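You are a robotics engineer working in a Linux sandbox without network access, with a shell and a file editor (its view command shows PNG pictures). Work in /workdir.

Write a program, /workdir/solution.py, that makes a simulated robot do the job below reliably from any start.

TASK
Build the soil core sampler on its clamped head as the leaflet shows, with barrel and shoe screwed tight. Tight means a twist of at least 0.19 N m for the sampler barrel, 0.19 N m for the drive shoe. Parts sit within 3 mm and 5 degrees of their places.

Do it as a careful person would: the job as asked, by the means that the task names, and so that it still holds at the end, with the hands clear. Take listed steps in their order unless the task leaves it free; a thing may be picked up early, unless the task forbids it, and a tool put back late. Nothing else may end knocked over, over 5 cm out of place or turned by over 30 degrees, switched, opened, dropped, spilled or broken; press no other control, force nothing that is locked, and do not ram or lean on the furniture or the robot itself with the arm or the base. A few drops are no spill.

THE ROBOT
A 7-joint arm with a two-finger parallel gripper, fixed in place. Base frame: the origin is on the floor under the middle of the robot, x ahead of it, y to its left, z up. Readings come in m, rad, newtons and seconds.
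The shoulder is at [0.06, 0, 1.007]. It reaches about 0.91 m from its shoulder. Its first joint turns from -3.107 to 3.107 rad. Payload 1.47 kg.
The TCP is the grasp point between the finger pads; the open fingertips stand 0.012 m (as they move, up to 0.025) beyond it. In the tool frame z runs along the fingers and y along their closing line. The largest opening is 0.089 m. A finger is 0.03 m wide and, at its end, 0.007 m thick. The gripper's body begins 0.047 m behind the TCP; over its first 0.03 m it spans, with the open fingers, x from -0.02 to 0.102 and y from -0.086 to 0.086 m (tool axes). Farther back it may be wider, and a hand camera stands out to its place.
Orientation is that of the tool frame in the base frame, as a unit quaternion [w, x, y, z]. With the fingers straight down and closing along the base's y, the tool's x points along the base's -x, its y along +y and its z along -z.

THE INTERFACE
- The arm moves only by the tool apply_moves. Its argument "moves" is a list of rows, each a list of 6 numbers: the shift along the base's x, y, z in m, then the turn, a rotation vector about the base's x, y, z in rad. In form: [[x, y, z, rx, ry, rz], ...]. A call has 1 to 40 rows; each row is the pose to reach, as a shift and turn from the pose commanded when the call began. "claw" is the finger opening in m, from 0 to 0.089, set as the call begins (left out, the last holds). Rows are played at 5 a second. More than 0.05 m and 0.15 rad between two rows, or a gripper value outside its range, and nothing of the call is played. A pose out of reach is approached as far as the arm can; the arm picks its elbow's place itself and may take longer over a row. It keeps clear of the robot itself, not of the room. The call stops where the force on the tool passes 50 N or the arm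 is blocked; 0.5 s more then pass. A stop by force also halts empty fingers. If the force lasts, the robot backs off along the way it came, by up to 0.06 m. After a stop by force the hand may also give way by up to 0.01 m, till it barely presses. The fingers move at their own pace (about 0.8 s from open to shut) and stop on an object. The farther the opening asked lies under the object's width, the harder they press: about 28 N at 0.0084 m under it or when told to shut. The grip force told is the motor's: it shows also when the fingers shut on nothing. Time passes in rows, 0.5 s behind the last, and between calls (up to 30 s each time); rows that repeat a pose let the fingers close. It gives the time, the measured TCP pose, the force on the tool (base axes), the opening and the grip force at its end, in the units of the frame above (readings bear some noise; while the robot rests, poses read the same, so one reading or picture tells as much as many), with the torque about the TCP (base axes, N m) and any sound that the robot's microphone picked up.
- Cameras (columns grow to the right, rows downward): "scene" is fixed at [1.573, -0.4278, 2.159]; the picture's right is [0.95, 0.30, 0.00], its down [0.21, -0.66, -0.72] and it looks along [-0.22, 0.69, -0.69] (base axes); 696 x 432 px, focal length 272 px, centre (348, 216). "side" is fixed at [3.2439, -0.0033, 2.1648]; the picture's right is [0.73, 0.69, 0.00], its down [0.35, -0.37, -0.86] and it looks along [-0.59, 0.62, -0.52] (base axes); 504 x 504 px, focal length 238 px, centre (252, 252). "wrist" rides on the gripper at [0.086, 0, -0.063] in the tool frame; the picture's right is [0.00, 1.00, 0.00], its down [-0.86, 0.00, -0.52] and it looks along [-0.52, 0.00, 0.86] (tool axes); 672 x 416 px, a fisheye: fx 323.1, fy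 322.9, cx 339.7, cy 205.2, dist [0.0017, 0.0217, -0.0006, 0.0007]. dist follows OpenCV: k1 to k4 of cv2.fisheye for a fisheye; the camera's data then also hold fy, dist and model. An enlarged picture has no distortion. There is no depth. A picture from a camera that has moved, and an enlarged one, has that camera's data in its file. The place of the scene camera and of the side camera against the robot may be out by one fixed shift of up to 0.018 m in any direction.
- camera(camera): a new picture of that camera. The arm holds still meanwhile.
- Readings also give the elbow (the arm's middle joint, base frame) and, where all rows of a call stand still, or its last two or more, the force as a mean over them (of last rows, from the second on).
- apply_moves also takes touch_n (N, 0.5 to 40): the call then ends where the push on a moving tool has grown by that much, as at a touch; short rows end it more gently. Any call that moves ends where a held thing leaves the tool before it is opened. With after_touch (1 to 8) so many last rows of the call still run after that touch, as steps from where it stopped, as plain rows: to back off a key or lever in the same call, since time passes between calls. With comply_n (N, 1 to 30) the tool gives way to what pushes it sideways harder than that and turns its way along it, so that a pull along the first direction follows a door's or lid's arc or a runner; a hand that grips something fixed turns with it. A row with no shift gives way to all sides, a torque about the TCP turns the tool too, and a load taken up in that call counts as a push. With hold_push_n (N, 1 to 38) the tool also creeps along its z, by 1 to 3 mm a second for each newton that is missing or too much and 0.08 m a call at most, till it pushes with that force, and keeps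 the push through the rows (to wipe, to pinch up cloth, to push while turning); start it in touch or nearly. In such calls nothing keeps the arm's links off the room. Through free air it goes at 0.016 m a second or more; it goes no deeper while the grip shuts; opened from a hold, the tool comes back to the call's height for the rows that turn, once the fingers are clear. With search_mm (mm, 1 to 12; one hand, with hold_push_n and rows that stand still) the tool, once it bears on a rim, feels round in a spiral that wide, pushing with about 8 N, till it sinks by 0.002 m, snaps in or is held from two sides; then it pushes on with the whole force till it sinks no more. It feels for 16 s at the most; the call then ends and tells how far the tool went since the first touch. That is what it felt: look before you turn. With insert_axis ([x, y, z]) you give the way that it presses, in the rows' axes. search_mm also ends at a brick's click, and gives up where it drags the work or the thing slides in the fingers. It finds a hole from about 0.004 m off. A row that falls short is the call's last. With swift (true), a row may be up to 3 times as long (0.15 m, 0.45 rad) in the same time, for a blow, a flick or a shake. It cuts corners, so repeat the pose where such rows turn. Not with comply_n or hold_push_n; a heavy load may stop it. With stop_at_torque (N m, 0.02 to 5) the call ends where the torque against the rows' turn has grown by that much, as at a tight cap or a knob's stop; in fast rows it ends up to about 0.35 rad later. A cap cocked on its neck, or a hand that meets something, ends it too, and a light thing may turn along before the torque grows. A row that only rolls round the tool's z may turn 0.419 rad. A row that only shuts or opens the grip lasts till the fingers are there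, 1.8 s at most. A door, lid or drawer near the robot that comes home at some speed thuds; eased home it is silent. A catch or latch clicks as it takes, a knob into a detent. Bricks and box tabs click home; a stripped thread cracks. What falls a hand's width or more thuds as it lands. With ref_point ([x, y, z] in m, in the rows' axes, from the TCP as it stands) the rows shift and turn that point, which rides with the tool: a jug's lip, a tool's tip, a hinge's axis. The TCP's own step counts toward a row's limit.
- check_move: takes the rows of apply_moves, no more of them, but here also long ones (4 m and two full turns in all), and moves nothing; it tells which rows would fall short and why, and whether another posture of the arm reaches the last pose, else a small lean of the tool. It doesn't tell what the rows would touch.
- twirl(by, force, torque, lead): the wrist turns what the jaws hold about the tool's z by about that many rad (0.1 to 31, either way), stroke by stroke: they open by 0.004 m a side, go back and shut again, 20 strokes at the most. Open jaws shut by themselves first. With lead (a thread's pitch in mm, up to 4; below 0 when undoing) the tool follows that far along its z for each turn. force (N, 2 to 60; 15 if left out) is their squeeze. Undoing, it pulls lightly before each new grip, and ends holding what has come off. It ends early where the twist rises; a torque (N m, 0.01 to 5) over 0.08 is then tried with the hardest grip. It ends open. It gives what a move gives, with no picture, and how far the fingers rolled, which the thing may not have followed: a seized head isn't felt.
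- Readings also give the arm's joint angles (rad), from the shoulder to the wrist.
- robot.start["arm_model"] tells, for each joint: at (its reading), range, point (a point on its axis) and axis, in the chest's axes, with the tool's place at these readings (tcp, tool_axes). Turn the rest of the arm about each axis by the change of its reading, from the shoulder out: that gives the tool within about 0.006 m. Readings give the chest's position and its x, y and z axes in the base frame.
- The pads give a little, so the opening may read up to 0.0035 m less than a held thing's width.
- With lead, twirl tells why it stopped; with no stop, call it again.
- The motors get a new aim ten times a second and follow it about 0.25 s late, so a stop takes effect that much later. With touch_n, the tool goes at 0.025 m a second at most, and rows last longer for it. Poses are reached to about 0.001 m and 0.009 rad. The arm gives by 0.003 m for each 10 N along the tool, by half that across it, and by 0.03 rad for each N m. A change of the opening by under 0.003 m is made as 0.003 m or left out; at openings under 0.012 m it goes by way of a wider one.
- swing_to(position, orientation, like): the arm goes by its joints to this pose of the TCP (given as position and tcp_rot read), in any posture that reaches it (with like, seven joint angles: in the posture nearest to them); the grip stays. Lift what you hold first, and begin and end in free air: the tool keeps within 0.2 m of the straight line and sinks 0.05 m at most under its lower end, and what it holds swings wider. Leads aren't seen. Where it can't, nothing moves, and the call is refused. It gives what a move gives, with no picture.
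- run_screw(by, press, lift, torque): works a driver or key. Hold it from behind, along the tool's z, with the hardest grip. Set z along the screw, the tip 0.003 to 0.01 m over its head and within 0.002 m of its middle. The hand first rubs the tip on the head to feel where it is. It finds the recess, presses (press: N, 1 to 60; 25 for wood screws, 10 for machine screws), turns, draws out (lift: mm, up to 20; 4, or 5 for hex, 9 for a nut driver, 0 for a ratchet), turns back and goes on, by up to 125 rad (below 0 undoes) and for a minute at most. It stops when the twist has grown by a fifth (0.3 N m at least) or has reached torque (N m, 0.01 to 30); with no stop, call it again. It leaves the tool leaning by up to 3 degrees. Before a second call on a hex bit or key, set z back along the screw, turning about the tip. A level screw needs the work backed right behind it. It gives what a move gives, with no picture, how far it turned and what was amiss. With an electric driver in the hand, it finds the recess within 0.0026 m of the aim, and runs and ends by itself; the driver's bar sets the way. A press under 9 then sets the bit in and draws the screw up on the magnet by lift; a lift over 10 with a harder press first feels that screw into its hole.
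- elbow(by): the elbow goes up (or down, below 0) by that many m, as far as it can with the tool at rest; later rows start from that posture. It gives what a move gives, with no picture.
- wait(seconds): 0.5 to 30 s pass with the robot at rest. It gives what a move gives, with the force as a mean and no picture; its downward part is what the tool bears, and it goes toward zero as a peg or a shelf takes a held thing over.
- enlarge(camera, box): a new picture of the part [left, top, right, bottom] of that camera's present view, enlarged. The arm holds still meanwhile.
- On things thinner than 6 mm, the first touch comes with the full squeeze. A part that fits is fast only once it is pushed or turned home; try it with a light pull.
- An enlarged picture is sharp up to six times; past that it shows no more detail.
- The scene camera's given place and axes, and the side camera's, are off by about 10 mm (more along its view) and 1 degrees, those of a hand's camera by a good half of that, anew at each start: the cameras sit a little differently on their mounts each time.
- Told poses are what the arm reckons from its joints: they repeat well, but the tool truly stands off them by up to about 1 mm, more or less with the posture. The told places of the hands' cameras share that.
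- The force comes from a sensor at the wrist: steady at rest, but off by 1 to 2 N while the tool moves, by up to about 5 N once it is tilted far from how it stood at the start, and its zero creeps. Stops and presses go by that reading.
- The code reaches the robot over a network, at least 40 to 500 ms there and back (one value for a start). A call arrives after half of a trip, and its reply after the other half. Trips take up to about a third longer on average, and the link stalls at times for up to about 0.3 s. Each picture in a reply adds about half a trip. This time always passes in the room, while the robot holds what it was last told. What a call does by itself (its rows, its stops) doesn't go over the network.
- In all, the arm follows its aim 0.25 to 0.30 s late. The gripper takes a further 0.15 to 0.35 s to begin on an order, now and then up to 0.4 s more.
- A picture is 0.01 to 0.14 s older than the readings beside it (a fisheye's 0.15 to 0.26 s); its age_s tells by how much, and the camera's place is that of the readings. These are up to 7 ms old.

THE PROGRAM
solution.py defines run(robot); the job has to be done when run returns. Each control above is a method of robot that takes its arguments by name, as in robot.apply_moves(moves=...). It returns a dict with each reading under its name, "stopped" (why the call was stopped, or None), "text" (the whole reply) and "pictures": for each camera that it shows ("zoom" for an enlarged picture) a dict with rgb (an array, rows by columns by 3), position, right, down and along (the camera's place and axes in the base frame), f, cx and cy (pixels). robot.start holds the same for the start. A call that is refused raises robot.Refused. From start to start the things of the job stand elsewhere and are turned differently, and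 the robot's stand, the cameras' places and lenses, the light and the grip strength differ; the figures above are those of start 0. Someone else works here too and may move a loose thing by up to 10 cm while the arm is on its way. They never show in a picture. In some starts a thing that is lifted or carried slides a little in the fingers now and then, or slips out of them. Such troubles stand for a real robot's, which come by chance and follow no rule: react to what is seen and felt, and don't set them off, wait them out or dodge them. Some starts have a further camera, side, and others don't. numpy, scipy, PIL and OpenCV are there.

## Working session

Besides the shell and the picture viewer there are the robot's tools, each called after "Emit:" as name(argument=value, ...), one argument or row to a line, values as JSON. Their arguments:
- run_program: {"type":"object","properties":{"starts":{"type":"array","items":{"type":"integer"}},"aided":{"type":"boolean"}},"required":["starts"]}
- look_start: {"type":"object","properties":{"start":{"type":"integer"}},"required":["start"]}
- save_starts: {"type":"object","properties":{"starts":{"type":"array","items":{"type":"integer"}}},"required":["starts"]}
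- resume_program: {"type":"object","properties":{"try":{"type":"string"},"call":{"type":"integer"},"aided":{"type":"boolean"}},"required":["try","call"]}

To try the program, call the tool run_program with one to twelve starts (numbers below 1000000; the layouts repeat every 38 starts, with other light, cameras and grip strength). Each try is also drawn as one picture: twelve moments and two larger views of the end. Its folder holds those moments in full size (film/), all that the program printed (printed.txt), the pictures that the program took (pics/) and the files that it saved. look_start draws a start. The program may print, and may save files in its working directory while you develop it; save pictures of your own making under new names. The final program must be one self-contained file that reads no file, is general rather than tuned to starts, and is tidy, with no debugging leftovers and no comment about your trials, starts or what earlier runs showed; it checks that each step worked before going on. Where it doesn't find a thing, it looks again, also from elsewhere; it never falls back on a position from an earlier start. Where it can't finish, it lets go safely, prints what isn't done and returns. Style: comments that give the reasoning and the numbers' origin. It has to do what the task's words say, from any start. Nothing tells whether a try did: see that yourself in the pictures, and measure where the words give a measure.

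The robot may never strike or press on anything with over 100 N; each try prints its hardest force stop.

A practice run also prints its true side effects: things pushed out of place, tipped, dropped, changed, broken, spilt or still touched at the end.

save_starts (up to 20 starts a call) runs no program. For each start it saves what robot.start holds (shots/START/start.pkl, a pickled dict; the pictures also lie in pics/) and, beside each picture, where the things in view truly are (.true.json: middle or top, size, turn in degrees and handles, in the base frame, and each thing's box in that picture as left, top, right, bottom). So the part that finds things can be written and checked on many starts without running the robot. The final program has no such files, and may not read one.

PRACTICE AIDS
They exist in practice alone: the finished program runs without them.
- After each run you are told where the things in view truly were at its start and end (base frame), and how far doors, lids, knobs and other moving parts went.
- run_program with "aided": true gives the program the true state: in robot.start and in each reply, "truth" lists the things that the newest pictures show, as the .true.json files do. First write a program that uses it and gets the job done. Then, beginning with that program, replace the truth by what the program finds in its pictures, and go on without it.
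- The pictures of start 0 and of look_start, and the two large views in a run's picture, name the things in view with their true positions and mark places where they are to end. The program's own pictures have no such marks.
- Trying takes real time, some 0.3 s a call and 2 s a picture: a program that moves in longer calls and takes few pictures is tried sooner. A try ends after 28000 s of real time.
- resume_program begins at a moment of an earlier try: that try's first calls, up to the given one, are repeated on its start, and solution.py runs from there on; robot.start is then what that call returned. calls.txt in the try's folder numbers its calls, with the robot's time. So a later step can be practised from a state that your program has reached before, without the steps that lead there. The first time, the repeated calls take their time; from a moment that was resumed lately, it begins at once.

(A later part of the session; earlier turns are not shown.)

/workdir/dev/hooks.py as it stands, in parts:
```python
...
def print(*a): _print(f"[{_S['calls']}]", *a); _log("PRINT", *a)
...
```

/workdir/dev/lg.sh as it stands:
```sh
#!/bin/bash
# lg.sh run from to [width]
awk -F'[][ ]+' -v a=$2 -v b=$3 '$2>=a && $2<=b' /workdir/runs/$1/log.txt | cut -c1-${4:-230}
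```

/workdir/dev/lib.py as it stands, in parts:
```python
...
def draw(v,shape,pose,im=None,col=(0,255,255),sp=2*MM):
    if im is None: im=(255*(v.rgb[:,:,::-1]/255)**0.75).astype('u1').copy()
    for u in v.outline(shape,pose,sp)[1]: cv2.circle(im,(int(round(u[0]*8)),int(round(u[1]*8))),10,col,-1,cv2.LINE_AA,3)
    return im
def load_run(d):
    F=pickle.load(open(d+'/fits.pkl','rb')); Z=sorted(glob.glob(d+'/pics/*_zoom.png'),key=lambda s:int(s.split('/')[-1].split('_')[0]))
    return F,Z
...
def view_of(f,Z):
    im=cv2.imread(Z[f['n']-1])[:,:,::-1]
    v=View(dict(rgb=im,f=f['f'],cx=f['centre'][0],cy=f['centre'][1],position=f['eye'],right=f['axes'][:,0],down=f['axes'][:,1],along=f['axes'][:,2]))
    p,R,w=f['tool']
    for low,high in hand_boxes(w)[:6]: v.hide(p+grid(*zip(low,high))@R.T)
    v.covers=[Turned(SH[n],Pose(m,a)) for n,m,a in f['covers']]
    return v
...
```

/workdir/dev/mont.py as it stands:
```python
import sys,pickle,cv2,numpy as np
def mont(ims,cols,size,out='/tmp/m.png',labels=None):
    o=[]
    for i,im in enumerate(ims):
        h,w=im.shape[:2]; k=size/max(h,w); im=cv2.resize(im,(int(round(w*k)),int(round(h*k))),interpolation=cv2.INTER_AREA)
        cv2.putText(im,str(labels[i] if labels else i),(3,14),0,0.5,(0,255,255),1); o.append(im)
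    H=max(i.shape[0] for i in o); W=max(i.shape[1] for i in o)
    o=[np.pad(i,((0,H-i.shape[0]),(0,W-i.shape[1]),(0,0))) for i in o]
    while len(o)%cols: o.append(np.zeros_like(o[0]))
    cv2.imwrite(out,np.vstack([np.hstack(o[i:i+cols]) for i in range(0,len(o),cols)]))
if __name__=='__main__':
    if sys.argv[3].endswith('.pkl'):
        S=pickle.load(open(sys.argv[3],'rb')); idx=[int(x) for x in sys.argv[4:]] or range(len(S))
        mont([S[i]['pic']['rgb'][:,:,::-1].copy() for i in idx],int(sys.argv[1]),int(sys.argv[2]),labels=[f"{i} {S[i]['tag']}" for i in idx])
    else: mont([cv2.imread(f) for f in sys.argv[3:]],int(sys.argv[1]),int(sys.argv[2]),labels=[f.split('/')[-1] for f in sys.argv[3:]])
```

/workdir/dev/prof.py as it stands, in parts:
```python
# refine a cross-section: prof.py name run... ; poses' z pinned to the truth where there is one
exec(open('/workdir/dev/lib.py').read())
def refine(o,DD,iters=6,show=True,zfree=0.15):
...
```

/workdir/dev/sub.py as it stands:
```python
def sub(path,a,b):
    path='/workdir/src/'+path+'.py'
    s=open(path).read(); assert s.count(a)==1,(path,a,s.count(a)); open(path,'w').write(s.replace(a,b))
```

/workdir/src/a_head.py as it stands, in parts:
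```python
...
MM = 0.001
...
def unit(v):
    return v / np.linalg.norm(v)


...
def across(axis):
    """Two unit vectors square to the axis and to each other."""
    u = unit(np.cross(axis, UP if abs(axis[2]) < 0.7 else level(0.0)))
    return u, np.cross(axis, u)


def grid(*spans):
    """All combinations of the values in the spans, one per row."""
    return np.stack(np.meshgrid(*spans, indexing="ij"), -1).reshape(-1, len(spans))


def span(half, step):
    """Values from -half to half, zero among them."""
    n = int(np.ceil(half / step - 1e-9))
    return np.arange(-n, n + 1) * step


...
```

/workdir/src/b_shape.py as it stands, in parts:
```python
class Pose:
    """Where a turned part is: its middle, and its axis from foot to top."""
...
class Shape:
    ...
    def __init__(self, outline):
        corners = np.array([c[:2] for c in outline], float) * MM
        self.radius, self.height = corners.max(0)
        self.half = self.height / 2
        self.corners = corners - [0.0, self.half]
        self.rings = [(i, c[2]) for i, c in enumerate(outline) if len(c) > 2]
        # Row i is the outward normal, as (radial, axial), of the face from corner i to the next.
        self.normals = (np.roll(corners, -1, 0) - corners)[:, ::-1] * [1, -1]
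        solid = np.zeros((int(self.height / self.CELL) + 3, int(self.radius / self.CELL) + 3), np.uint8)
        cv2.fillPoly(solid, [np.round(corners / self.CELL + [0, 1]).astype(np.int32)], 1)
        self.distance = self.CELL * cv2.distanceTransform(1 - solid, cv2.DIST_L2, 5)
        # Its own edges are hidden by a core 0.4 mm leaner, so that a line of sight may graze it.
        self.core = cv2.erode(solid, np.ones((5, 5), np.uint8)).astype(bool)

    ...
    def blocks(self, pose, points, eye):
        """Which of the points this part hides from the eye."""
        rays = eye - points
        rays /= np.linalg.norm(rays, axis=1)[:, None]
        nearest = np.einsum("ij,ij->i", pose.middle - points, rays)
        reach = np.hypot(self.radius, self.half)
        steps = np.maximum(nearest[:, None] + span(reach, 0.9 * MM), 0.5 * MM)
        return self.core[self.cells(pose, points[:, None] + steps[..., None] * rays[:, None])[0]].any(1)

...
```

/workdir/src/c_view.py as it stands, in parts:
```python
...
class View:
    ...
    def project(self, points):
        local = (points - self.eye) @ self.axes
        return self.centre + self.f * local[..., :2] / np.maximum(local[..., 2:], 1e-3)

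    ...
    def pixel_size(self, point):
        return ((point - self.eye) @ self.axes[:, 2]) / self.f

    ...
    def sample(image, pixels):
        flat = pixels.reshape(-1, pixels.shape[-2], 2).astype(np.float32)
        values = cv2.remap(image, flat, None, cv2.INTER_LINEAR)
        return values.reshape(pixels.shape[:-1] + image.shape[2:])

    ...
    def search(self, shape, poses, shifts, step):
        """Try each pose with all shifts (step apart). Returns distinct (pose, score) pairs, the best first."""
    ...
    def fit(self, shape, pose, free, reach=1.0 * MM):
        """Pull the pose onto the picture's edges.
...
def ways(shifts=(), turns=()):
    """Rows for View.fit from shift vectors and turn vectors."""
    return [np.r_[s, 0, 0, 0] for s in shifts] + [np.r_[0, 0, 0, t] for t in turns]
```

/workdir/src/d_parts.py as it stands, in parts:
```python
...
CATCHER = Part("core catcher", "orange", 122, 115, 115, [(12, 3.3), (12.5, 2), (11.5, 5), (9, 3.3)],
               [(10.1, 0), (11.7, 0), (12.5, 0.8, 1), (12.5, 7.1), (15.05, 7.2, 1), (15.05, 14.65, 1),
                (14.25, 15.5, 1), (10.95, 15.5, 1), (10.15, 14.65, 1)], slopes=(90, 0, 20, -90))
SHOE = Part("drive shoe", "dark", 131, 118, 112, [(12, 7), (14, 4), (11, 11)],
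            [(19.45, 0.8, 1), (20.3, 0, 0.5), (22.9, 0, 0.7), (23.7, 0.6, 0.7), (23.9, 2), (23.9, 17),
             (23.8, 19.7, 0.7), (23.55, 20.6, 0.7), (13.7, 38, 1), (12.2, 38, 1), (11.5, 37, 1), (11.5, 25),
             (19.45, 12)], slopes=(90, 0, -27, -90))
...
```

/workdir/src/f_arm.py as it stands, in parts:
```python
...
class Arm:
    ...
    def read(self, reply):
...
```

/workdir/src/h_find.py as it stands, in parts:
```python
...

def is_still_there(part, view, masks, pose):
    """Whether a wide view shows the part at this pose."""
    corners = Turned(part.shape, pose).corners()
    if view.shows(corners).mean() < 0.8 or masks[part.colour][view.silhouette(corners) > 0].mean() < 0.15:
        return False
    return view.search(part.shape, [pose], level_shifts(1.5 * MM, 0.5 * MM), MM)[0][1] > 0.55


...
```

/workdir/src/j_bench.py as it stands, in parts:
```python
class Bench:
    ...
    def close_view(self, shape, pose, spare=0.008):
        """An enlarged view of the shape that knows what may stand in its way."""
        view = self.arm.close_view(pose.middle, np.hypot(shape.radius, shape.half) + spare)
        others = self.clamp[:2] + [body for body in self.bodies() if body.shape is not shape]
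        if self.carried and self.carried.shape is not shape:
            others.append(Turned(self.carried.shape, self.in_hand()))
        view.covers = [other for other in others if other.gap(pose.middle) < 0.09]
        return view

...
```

Emit:
run_program(
  starts=[58,59,60,62,63,64,65,68,69,70,72,73],
  aided=true,
)

```text
start 58: the program ran to its end; ended at 569 s after 281 calls; force stops 0; side effects: none; picture: runs/019_start58/film.png
truly, at the start (base frame, m): ejector piston middle [0.52, 0.415, 0.752], turned -55.0 degrees; core liner middle [0.583, 0.162, 0.78], turned -120.0 degrees; core catcher middle [0.623, 0.426, 0.748], turned -58.0 degrees; sampler barrel middle [0.763, 0.266, 0.763], turned -33.0 degrees; drive shoe middle [0.689, 0.119, 0.759], turned -177.0 degrees
truly, at the end (base frame, m): core liner middle [0.591, 0.3, 0.822], turned -105.0 degrees; core catcher middle [0.591, 0.301, 0.863], turned -58.0 degrees; sampler barrel middle [0.59, 0.301, 0.822], turned 120.0 degrees; drive shoe middle [0.59, 0.301, 0.871], turned -162.0 degrees
[79] ejector piston: in place
[122] core liner: in place
[186] sampler barrel: in place
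[219] core catcher: in place
[279] drive shoe: in place
t=568.9 calls=281 pics=81 cpu=48

start 59: the program ran to its end; ended at 496 s after 251 calls; force stops 0; side effects: none; picture: runs/019_start59/film.png
truly, at the start (base frame, m): ejector piston middle [0.516, 0.33, 0.752], turned 26.0 degrees; core liner middle [0.509, 0.427, 0.78], turned -63.0 degrees; core catcher middle [0.577, 0.344, 0.748], turned 62.0 degrees; sampler barrel middle [0.623, 0.136, 0.763], turned 54.0 degrees; drive shoe middle [0.489, 0.212, 0.759], turned -117.0 degrees
truly, at the end (base frame, m): core liner middle [0.555, 0.265, 0.822], turned -78.0 degrees; core catcher middle [0.555, 0.265, 0.863], turned 47.0 degrees; sampler barrel middle [0.555, 0.265, 0.822], turned -150.0 degrees; drive shoe middle [0.555, 0.265, 0.871], turned -72.0 degrees; leaflet middle [0.742, 0.437, 0.873], turned -50.0 degrees
[75] ejector piston: in place
[117] core liner: in place
[169] sampler barrel: in place
[206] core catcher: in place
[249] drive shoe: in place
t=496.0 calls=251 pics=82 cpu=44

start 60: the program ran to its end; ended at 705 s after 533 calls; force stops 0; side effects: none; picture: runs/019_start60/film.png
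truly, at the start (base frame, m): ejector piston middle [0.713, 0.328, 0.752], turned 34.0 degrees; core liner middle [0.479, 0.401, 0.78], turned -15.0 degrees; core catcher middle [0.414, 0.382, 0.748], turned 0.0 degrees; sampler barrel middle [0.668, 0.221, 0.763], turned 160.0 degrees; drive shoe middle [0.608, 0.447, 0.759], turned 15.0 degrees
truly, at the end (base frame, m): ejector piston middle [0.591, 0.3, 0.794], turned 34.0 degrees; core liner middle [0.591, 0.3, 0.822], turned -29.0 degrees; core catcher middle [0.59, 0.301, 0.867], turned -18.0 degrees; sampler barrel middle [0.59, 0.301, 0.822], turned -76.0 degrees; drive shoe middle [0.608, 0.447, 0.759], turned 15.0 degrees
[74] ejector piston: in place
[114] core liner: in place
[180] sampler barrel: in place
[205] core catcher: it has left the fingers
[241] core catcher: it is nowhere to be seen
[277] core catcher: it is nowhere to be seen
[313] core catcher: it is nowhere to be seen
[349] core catcher: it is nowhere to be seen
[385] core catcher: it is nowhere to be seen
[422] core catcher: it is nowhere to be seen
[458] core catcher: it is nowhere to be seen
[494] core catcher: it is nowhere to be seen
[530] core catcher: it is nowhere to be seen
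[533] Not done: core catcher, drive shoe
t=705.0 calls=533 pics=162 cpu=59

start 62: the program ran to its end; ended at 529 s after 255 calls; force stops 0; side effects: none; picture: runs/019_start62/film.png
truly, at the start (base frame, m): ejector piston middle [0.44, 0.106, 0.752], turned 19.0 degrees; core liner middle [0.422, 0.256, 0.78], turned -140.0 degrees; sampler barrel middle [0.578, 0.011, 0.763], turned 16.0 degrees; drive shoe middle [0.513, 0.082, 0.759], turned -74.0 degrees
truly, at the end (base frame, m): core catcher middle [0.52, 0.159, 0.863], turned 86.0 degrees; sampler barrel middle [0.52, 0.159, 0.822], turned -54.0 degrees; drive shoe middle [0.52, 0.159, 0.871], turned 4.0 degrees; leaflet middle [0.748, 0.284, 0.873], turned -52.0 degrees
[77] ejector piston: in place
[113] core liner: in place
[171] sampler barrel: in place
[206] core catcher: in place
[253] drive shoe: in place
t=528.8 calls=255 pics=80 cpu=28

start 63: the program ran to its end; ended at 595 s after 323 calls; force stops 0; side effects: none; picture: runs/019_start63/film.png
truly, at the start (base frame, m): ejector piston middle [0.381, 0.321, 0.752], turned 0.0 degrees; core liner middle [0.52, 0.451, 0.78], turned -13.0 degrees; core catcher middle [0.546, 0.175, 0.748], turned 75.0 degrees; sampler barrel middle [0.588, 0.254, 0.763], turned -62.0 degrees; drive shoe middle [0.614, 0.147, 0.759], turned 19.0 degrees
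truly, at the end (base frame, m): core liner middle [0.484, 0.336, 0.822], turned -13.0 degrees; core catcher middle [0.485, 0.336, 0.863], turned 90.0 degrees; sampler barrel middle [0.484, 0.336, 0.822], turned 121.0 degrees; drive shoe middle [0.484, 0.336, 0.871], turned 38.0 degrees
[82] ejector piston: in place
[118] core liner: in place
[177] sampler barrel: in place
[196] core catcher: it has left the fingers
[220] core catcher: it has left the fingers
[269] core catcher: in place
[321] drive shoe: in place
t=594.7 calls=323 pics=92 cpu=32

start 64: the program ran to its end; ended at 539 s after 292 calls; force stops 0; side effects: none; picture: runs/019_start64/film.png
truly, at the start (base frame, m): ejector piston middle [0.359, 0.24, 0.752], turned -31.0 degrees; core liner middle [0.468, 0.176, 0.78], turned 35.0 degrees; core catcher middle [0.464, 0.287, 0.748], turned -77.0 degrees; sampler barrel middle [0.614, 0.293, 0.763], turned 130.0 degrees; drive shoe middle [0.77, 0.122, 0.759], turned -21.0 degrees
truly, at the end (base frame, m): core liner middle [0.52, 0.23, 0.822], turned 35.0 degrees; core catcher middle [0.52, 0.23, 0.863], turned -107.0 degrees; sampler barrel middle [0.52, 0.23, 0.822], turned -146.0 degrees; drive shoe middle [0.52, 0.23, 0.871], turned 9.0 degrees; leaflet middle [0.731, 0.447, 0.873], turned -40.0 degrees
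[83] ejector piston: in place
[121] core liner: in place
[138] sampler barrel: it isn't where it was
[181] sampler barrel: swing_to was refused: it found no way there; nothing moved
[184] sampler barrel: swing_to was refused: it found no way there; nothing moved
[203] sampler barrel: in place
[242] core catcher: in place
[290] drive shoe: in place
t=539.0 calls=292 pics=85 cpu=38

start 65: the program ran to its end; ended at 543 s after 258 calls; force stops 0; side effects: none; picture: runs/019_start65/film.png
truly, at the start (base frame, m): ejector piston middle [0.441, 0.294, 0.752], turned 174.0 degrees; core liner middle [0.459, 0.354, 0.78], turned 165.0 degrees; core catcher middle [0.653, 0.236, 0.748], turned 124.0 degrees; sampler barrel middle [0.615, 0.132, 0.763], turned -60.0 degrees; drive shoe middle [0.399, 0.188, 0.759], turned 51.0 degrees; leaflet middle [0.693, 0.4, 0.873], turned -45.0 degrees
truly, at the end (base frame, m): core liner middle [0.52, 0.23, 0.822], turned 150.0 degrees; core catcher middle [0.52, 0.23, 0.863], turned 138.0 degrees; sampler barrel middle [0.52, 0.23, 0.822], turned -146.0 degrees; drive shoe middle [0.52, 0.23, 0.871], turned 53.0 degrees; leaflet middle [0.693, 0.4, 0.873], turned -45.0 degrees
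[77] ejector piston: in place
[116] core liner: in place
[168] sampler barrel: in place
[211] core catcher: in place
[256] drive shoe: in place
t=543.0 calls=258 pics=77 cpu=28

start 68: the program ran to its end; ended at 522 s after 278 calls; force stops 0; side effects: none; picture: runs/019_start68/film.png
truly, at the start (base frame, m): ejector piston middle [0.53, 0.358, 0.752], turned -84.0 degrees; core liner middle [0.4, 0.242, 0.78], turned 34.0 degrees; core catcher middle [0.369, 0.287, 0.748], turned 63.0 degrees; sampler barrel middle [0.458, 0.435, 0.763], turned 23.0 degrees; drive shoe middle [0.537, 0.241, 0.759], turned 112.0 degrees; leaflet middle [0.64, 0.506, 0.873], turned -46.0 degrees
truly, at the end (base frame, m): core liner middle [0.449, 0.301, 0.822], turned 34.0 degrees; core catcher middle [0.449, 0.301, 0.863], turned 49.0 degrees; sampler barrel middle [0.449, 0.301, 0.822], turned 136.0 degrees; drive shoe middle [0.449, 0.301, 0.871], turned 160.0 degrees; leaflet middle [0.64, 0.506, 0.873], turned -46.0 degrees
[73] ejector piston: in place
[106] core liner: in place
[169] sampler barrel: in place
[187] core catcher: it isn't where it was
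[225] core catcher: in place
[276] drive shoe: in place
t=522.2 calls=278 pics=83 cpu=29

start 69: the program ran to its end; ended at 529 s after 267 calls; force stops 0; side effects: none; picture: runs/019_start69/film.png
truly, at the start (base frame, m): ejector piston middle [0.423, 0.506, 0.752], turned 34.0 degrees; core liner middle [0.617, 0.298, 0.78], turned -61.0 degrees; core catcher middle [0.616, 0.448, 0.748], turned -144.0 degrees; sampler barrel middle [0.731, 0.374, 0.763], turned 116.0 degrees; drive shoe middle [0.705, 0.208, 0.759], turned -58.0 degrees
truly, at the end (base frame, m): core catcher middle [0.591, 0.372, 0.863], turned -159.0 degrees; sampler barrel middle [0.59, 0.371, 0.822], turned -60.0 degrees; drive shoe middle [0.59, 0.371, 0.871], turned -40.0 degrees
[80] ejector piston: in place
[123] core liner: in place
[181] sampler barrel: in place
[215] core catcher: in place
[265] drive shoe: in place
t=528.7 calls=267 pics=81 cpu=45

start 70: the program ran to its end; ended at 611 s after 265 calls; force stops 0; side effects: none; picture: runs/019_start70/film.png
truly, at the start (base frame, m): ejector piston middle [0.513, 0.366, 0.752], turned 61.0 degrees; core liner middle [0.421, 0.3, 0.78], turned -65.0 degrees; core catcher middle [0.548, 0.271, 0.748], turned 111.0 degrees; sampler barrel middle [0.723, 0.078, 0.763], turned 179.0 degrees; drive shoe middle [0.702, 0.395, 0.759], turned -86.0 degrees
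truly, at the end (base frame, m): core liner middle [0.626, 0.265, 0.822], turned -77.0 degrees; core catcher middle [0.626, 0.265, 0.863], turned 51.0 degrees; sampler barrel middle [0.626, 0.265, 0.822], turned -73.0 degrees; drive shoe middle [0.626, 0.265, 0.871], turned -95.0 degrees
[75] ejector piston: in place
[116] core liner: in place
[171] sampler barrel: in place
[211] core catcher: in place
[263] drive shoe: in place
t=610.8 calls=265 pics=78 cpu=44

start 72: the program ran to its end; ended at 636 s after 346 calls; force stops 0; side effects: none; picture: runs/019_start72/film.png
truly, at the start (base frame, m): ejector piston middle [0.422, 0.246, 0.752], turned 136.0 degrees; core liner middle [0.644, 0.21, 0.78], turned 51.0 degrees; core catcher middle [0.347, 0.25, 0.748], turned -30.0 degrees; sampler barrel middle [0.55, 0.249, 0.763], turned -151.0 degrees; drive shoe middle [0.677, 0.056, 0.759], turned -172.0 degrees
truly, at the end (base frame, m): core catcher middle [0.485, 0.195, 0.863], turned -103.0 degrees; sampler barrel middle [0.484, 0.195, 0.822], turned 81.0 degrees; drive shoe middle [0.484, 0.195, 0.871], turned -143.0 degrees
[85] ejector piston: in place
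[119] core liner: in place
[161] sampler barrel: it isn't where it was
[221] sampler barrel: in place
[244] core catcher: it has left the fingers
[288] core catcher: in place
[344] drive shoe: in place
t=636.5 calls=346 pics=99 cpu=59

start 73: the program ran to its end; ended at 543 s after 278 calls; force stops 0; side effects: none; picture: runs/019_start73/film.png
truly, at the start (base frame, m): ejector piston middle [0.536, 0.202, 0.752], turned -58.0 degrees; core liner middle [0.603, 0.379, 0.78], turned 55.0 degrees; core catcher middle [0.464, 0.324, 0.748], turned 140.0 degrees; sampler barrel middle [0.5, 0.397, 0.763], turned 141.0 degrees; drive shoe middle [0.701, 0.182, 0.759], turned -5.0 degrees
truly, at the end (base frame, m): core liner middle [0.591, 0.301, 0.822], turned 38.0 degrees; core catcher middle [0.591, 0.301, 0.863], turned 125.0 degrees; sampler barrel middle [0.59, 0.301, 0.822], turned -146.0 degrees; drive shoe middle [0.59, 0.301, 0.871], turned 15.0 degrees
[89] ejector piston: in place
[129] core liner: in place
[183] sampler barrel: in place
[224] core catcher: in place
[276] drive shoe: in place
t=543.4 calls=278 pics=80 cpu=28
```

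```bash
cd /workdir && dev/lg.sh 019_start60 200 241 220 | grep -v "swing<travel<survey" | grep -v "direct " | awk '!/fit pic/ || c[$4 $5]++<3' | head -50; echo -----;  dev/lg.sh 019_start64 172 188 260 | grep -v "direct " | awk '!/fit pic/ || c[$4 $5]++<1' | head -50
python3 - <<'E'
exec(open('/workdir/dev/lib.py').read())
F,Z=load_run('runs/019_start60')
f=[f for f in F if f['who'].find('review')>=0 and f['name']=='core catcher']
ns=sorted(set(x['n'] for x in f)); print(ns)
f=[x for x in f if x['n']==ns[0]][0]
v=view_of(f,Z)
ims=[(255*(v.rgb[:,:,::-1]/255)**0.75).astype('u1'), draw(v,CATCHER.shape,Pose(f['middle'],f['axis']))]
mont(ims,2,640)
E
```

```text
[200  343.0] apply settle<pick<bring {'n': 1, 'd': [0.9, -0.1, 0.6, 0.0, 0.0, 0.0]} p [0.4135, 0.3823, 0.7749] F [0.0, 0.2, -0.3] T [-0.02, 0.01, 0.0] w 0.044
[201  344.4] apply claw<pick<bring {'n': 2, 'd': [0.0, 0.0, 0.0, 0.0, 0.0, 0.0], 'claw': 0.0201} p [0.4134, 0.3822, 0.774] F [-0.2, 0.1, -0.4] T [0.0, -0.03, 0.01] w 0.03
[202  345.6] apply pick<bring<advance {'n': 3, 'd': [0.0, 0.0, 18.0, 0.0, 0.0, 0.0]} p [0.4135, 0.3823, 0.7928] F [-0.1, 0.2, -0.4] T [-0.02, -0.01, 0.0] w 0.03
[203  345.6] fit pic62 look_in_hand<pick<bring core catcher sup 0.88 [0.413  0.383  0.7671] [ 0.    -0.003  1.   ] moved [-0.1 -0.1  0.1] n 162 true-err [-1.   0.   0.1] tilt 0
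[203  345.6] look_in_hand slant 0.8 mid [-0. -0. 26.] cpu 0.1
[204  349.1] apply glide<travel<travel_to {'n': 13, 'd': [99.0, -44.9, 72.4, -1.6, 0.4, -146.7]} p [0.5122, 0.337, 0.8646] F [-0.1, 0.2, -0.6] T [-0.02, -0.01, 0.0] w 0.03
[205  351.8] apply glide<travel<travel_to {'n': 12, 'd': [78.0, -35.5, 66.2, -6.2, 3.6, -119.3]} p [0.5909, 0.302, 0.9251] F [-0.1, 0.2, 0.1] T [-0.01, -0.01, 0.0] w 0.02 stopped in row 11: the held thing left the tool; 
[205  351.8] PRINT core catcher: it has left the fingers
[206  353.4] apply back_out<make_safe<run {'n': 5, 'd': [0.6, 0.4, 60.0, 0.0, 0.0, 0.0]} p [0.5916, 0.3024, 0.985] F [-0.1, 0.0, -0.6] T [0.0, 0.0, 0.0] w 0.02
[209  357.9] apply claw<survey<advance {'n': 2, 'd': [0.0, 0.0, 0.0, 0.0, 0.0, 0.0], 'claw': 0.089} p [0.4214, 0.3852, 1.0519] F [-0.6, -0.4, 0.2] T [0.05, -0.06, -0.01] w 0.0888
[237  384.8] survey {'shoe': [0.607, 0.448, 0.759]} cpu 1.9
[238  386.4] swing swing<travel<travel_to {} p [0.6817, 0.1099, 1.0217] F [-1.4, 0.9, 1.2] T [-0.1, -0.11, -0.04] w 0.0888 q [0.154, 0.257, 0.023, 1.684, -0.002, 0.836, -0.014]
[239  387.5] swing swing<travel<travel_to {} p [0.6353, 0.2056, 0.9928] F [-0.6, 0.5, 0.3] T [-0.05, -0.08, -0.01] w 0.0888 q [0.321, 0.325, 0.024, 1.6, -0.005, 1.033, -0.009]
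[240  388.7] swing swing<travel<travel_to {} p [0.5895, 0.302, 0.9622] F [-0.3, 0.0, 0.0] T [0.02, -0.04, 0.0] w 0.0888 q [0.508, 0.489, 0.016, 1.395, -0.012, 1.258, 0.003]
[241  388.7] fit pic73 locate<look_on_head<review core catcher sup 0.49 [0.5895 0.3008 0.8659] [0.012 0.012 1.   ] moved [0.4 0.1 0.7] n 183 true-err [-0.5 -0.2 -1.1] tilt 29
[241  388.7] fit pic73 locate<look_on_head<review core catcher sup 0.53 [0.5905 0.3014 0.8678] [-0.001 -0.004  1.   ] moved [-0.1  0.  -0.3] n 192 true-err [0.5 0.4 0.8] tilt 29
[241  388.7] fit pic73 locate<look_on_head<review core catcher sup 0.48 [0.5899 0.3009 0.8666] [0.008 0.011 1.   ] moved [ 0.   0.3 -0.1] n 183 true-err [-0.1 -0.1 -0.4] tilt 29
[241  388.7] PRINT core catcher: it is nowhere to be seen
-----
[172  209.1] apply settle<line_up<put_on {'n': 1, 'd': [-0.2, 0.3, 0.5, 0.0, 0.0, 0.0]} p [0.512, 0.2253, 0.9116] F [0.5, 0.4, -0.5] T [-0.13, 0.22, -0.02] w 0.0468
[173  209.1] fit pic55 look_in_hand<line_up<put_on sampler barrel sup 0.89 [0.5203 0.2308 0.9059] [0.    0.002 1.   ] moved [ 0. -0.  0.] n 366 true-err [-0.7  0.8 -0.1] tilt 0
[173  209.1] look_in_hand slant -69.9 mid [-1.8  0.  11.4] cpu 0.1
[174  217.9] apply put_on<bring<advance {'n': 40, 'd': [-0.0, -0.0, -78.9, 0.0, 0.0, 0.0], 'touch_n': 4.0} p [0.5123, 0.2261, 0.8402] F [0.0, -0.2, 0.3] T [-0.21, 0.31, -0.04] w 0.0468 stopped in row 40: the force on the tool changed by as much as was asked; t
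[175  220.2] apply push_on<put_on<bring {'n': 8, 'd': [0.0, 0.0, 0.0, 0.0, 0.0, 0.0], 'hold_push_n': 10.0, 'insert_axis': [0.0, 0.0, -1.0]} p [0.5114, 0.2252, 0.8339] F [-1.0, -2.3, 7.7] T [-0.13, 0.41, 0.04] w 0.0468
[176  220.2] fit pic56 look_in_hand<push_on<put_on sampler barrel sup 0.57 [0.5197 0.2308 0.8267] [0.011 0.008 1.   ] moved [-0.1 -0.  -1.3] n 336 true-err [-0.3  0.8 -1.3] tilt 0
[176  220.2] fit pic56 locate<look_in_hand<push_on sampler barrel sup 0.46 [0.5244 0.2334 0.8291] [-0.196 -0.111  0.974] moved [-0.4 -0.3  0.1] n 260 true-err [4.4 3.4 1.1] tilt 0
[176  220.2] look_in_hand slant -69.9 mid [-2.2  0.1 10.7] cpu 2.8
[177  223.8] apply let_go<put_on<bring {'n': 1, 'd': [0.0, 0.0, 1.7, 0.0, 0.0, 0.0]} p [0.5114, 0.2252, 0.8338] F [-1.2, -1.7, 4.6] T [-0.01, -0.01, -0.01] w 0.0468
[178  226.3] apply claw<let_go<put_on {'n': 2, 'd': [0.0, 0.0, 0.0, 0.0, 0.0, 0.0], 'claw': 0.061700000000000005} p [0.5114, 0.2252, 0.8338] F [0.5, 0.3, 1.2] T [-0.1, 0.18, -0.01] w 0.0612
[179  227.9] apply back_out<let_go<put_on {'n': 5, 'd': [-49.0, -28.1, 20.2, 0.0, 0.0, 0.0]} p [0.4621, 0.198, 0.852] F [0.5, 0.1, 1.3] T [-0.09, 0.2, 0.02] w 0.0612
[180  227.9] fit pic57 locate<look_on_head<drive_home sampler barrel sup 0.86 [0.519  0.2308 0.8275] [-0.003 -0.001  1.   ] moved [0.1 0.1 0.2] n 474 true-err [-1.   0.8 -0.5] tilt 0
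[181  227.9] REFUSED swing_to swing<travel<travel_to swing_to was refused: it found no way there; nothing moved
[181  227.9] PRINT sampler barrel: swing_to was refused: it found no way there; nothing moved
[182  230.5] apply back_out<make_safe<run {'n': 5, 'd': [-48.9, -28.0, 20.7, 0.0, 0.0, 0.0]} p [0.4133, 0.1696, 0.8726] F [0.7, 0.3, 1.1] T [-0.09, 0.18, 0.01] w 0.0612
[183  230.5] fit pic58 locate<look_on_head<drive_home sampler barrel sup 0.89 [0.5191 0.2305 0.828 ] [-0.003 -0.001  1.   ] moved [-0.5 -0.2  0.7] n 481 true-err [-0.9  0.5 -0. ] tilt 0
[184  230.5] REFUSED swing_to swing<travel<travel_to swing_to was refused: it found no way there; nothing moved
[184  230.5] PRINT sampler barrel: swing_to was refused: it found no way there; nothing moved
[185  232.9] apply back_out<make_safe<run {'n': 5, 'd': [-48.9, -28.0, 20.7, 0.0, 0.0, 0.0]} p [0.3845, 0.1527, 0.8843] F [0.7, 0.3, 1.2] T [-0.09, 0.19, 0.01] w 0.0612 out of reach, approached as far as the arm can: row 4 (row 4: the arm would meet the robot'
[186  232.9] fit pic59 locate<look_on_head<drive_home sampler barrel sup 0.88 [0.5191 0.2306 0.828 ] [-0.003 -0.002  1.   ] moved [ 0.2 -0.2  0. ] n 482 true-err [-0.9  0.6  0. ] tilt 0
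[187  234.1] swing swing<travel<travel_to {} p [0.3979, 0.1579, 0.8807] F [0.3, 0.2, 1.2] T [-0.09, 0.17, 0.0] w 0.0612 q [-0.223, 0.564, 0.522, 3.079, -0.166, -1.585, -0.367]
[188  235.9] swing swing<travel<travel_to {} p [0.4175, 0.1722, 0.8935] F [0.4, 0.3, 0.9] T [-0.08, 0.13, 0.0] w 0.0612 q [-0.255, -0.152, 0.403, 3.026, -0.618, -0.695, 0.209]
[73, 84, 95, 106, 117, 129, 140, 151, 162]
```

View /tmp/m.png

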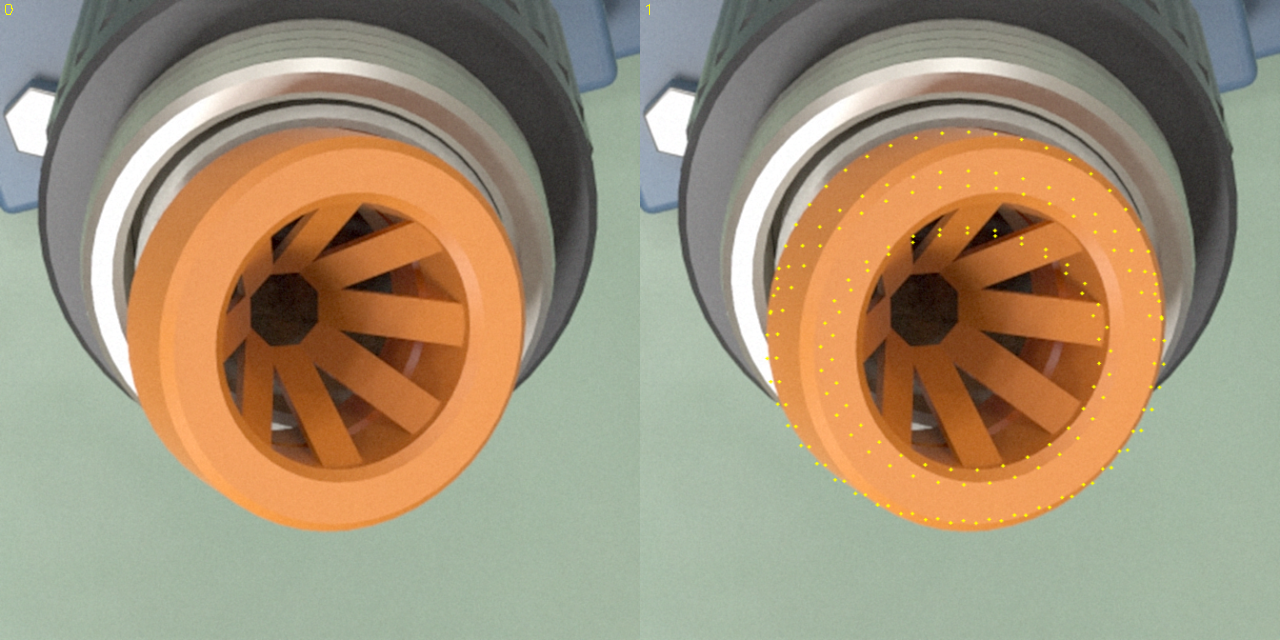

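```bash
cd /workdir && cp -r src /tmp/src_019 && python3 - <<'E'
exec(open('dev/sub.py').read())
sub('h_find','''def is_still_there(''','''class Propped(Pose):
    """The pose of a fallen part that has come to rest on the head or its clamp."""


def guess_propped(part, sights, head, solids):
    """Points close to the solids where the part's colour shows from all sides, the best first."""
    shape, step = part.shape, 4 * MM
    points = head.middle + grid(span(0.1, step), span(0.1, step), np.arange(-0.036, 0.13, step))
    gap = np.min([solid.gap(points) for solid in solids], 0)
    points = points[(gap > 0.6 * min(shape.radius, shape.half)) & (gap < shape.reach)]
    density = np.zeros(len(points))
    for view, masks in sights:
        mask = np.float32(masks[part.colour] & (view.hidden == 0))
        mask = cv2.GaussianBlur(mask, (0, 0), 0.5 * shape.radius / view.pixel_size(head.middle))
        density += view.sample(mask, view.project(points)[:, None])[:, 0] / len(sights)
    while density.max() > 0.15:
        yield (best := points[density.argmax()])
        density[np.linalg.norm(points - best, axis=1) < 1.5 * shape.reach] = 0.0


def directions(apart):
    """Unit vectors all round, this angle apart, in a spiral."""
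    i = np.arange(int(4 * np.pi / apart ** 2))
    z, azimuths = np.linspace(1, -1, len(i)), np.pi * (3 - np.sqrt(5)) * i
    return np.c_[np.sqrt(1 - z ** 2) * [np.cos(azimuths), np.sin(azimuths)], z]


def fit_propped(shape, view, middle, axes, reach):
    """Find a part that needn't rest on the table, within reach of the middle and near one of the axes."""
    sight, step = middle - view.eye, reach / 6
    # Its size in the picture tells how far away it is.
    poses = [Pose(middle + depth * unit(sight), axis) for axis in axes
             for depth in span(reach, 0.04 * np.linalg.norm(sight))]
    shifts = grid(span(reach, step), span(reach, step)) @ across(unit(sight))
    free = ways([*(MM * np.eye(3)), 0.02 * sight], 0.1 * np.eye(3))
    fits = [view.fit(shape, pose, free, 1.5 * step) for pose, _ in view.search(shape, poses, shifts, step)[:30]]
    pose, support = view.fit(shape, max(fits, key=lambda fit: fit[1])[0], free)
    return Propped(pose.middle, pose.axis), support


def is_still_there(''')
sub('h_find',"np.c_[np.sqrt(1 - z ** 2) * [np.cos(azimuths), np.sin(azimuths)], z]","np.c_[np.sqrt(1 - z ** 2) * np.cos(azimuths), np.sqrt(1 - z ** 2) * np.sin(azimuths), z]")
sub('b_shape','''        self.half = self.height / 2
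''','''        self.half = self.height / 2
        self.reach = np.hypot(self.radius, self.half)  # of the ball that holds it
''')
sub('b_shape','''        reach = np.hypot(self.radius, self.half)
        steps = np.maximum(nearest[:, None] + span(reach, 0.9 * MM), 0.5 * MM)''','''        steps = np.maximum(nearest[:, None] + span(self.reach, 0.9 * MM), 0.5 * MM)''')
sub('j_bench','np.hypot(shape.radius, shape.half) + spare','shape.reach + spare')
E
python3 - <<'E'
exec(open('/workdir/dev/lib.py').read())
F,Z=load_run('runs/019_start60')
f=[x for x in F if x['n']==73][0]
v=view_of(f,Z); print(f['truth'])
t=time.time()
sh=CATCHER.shape
pose,s=fit_propped(sh,v,np.array([0.5895,0.3008,0.872]),directions(5*MM/sh.reach),0.012)
print(s,pose.middle,pose.axis,np.degrees(np.arccos(pose.axis[2])),time.time()-t)
ims=[draw(v,sh,pose)]
for other,z in ((SHOE,0.885),):
    t=time.time(); pose,s=fit_propped(other.shape,v,np.array([0.5895,0.3008,z]),directions(5*MM/other.shape.reach),0.012)
    print(other.name,s,pose.middle,pose.axis,time.time()-t); ims.append(draw(v,other.shape,pose))
mont(ims,2,640)
E
```

```text
{'name': 'core catcher', 'centre': [0.59, 0.301, 0.867], 'size': [0.03, 0.03, 0.016], 'yaw': -18.0, 'tilt': 29, 'foot_top_z': [0.853, 0.882]}
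0.9 [0.589  0.3017 0.8672] [ 0.4317 -0.2143  0.8762] 28.81087696907248 3.326157331466675
drive shoe 0.5676546391752577 [0.598  0.3089 0.8955] [0.62   0.1677 0.7665] 13.581219673156738
```

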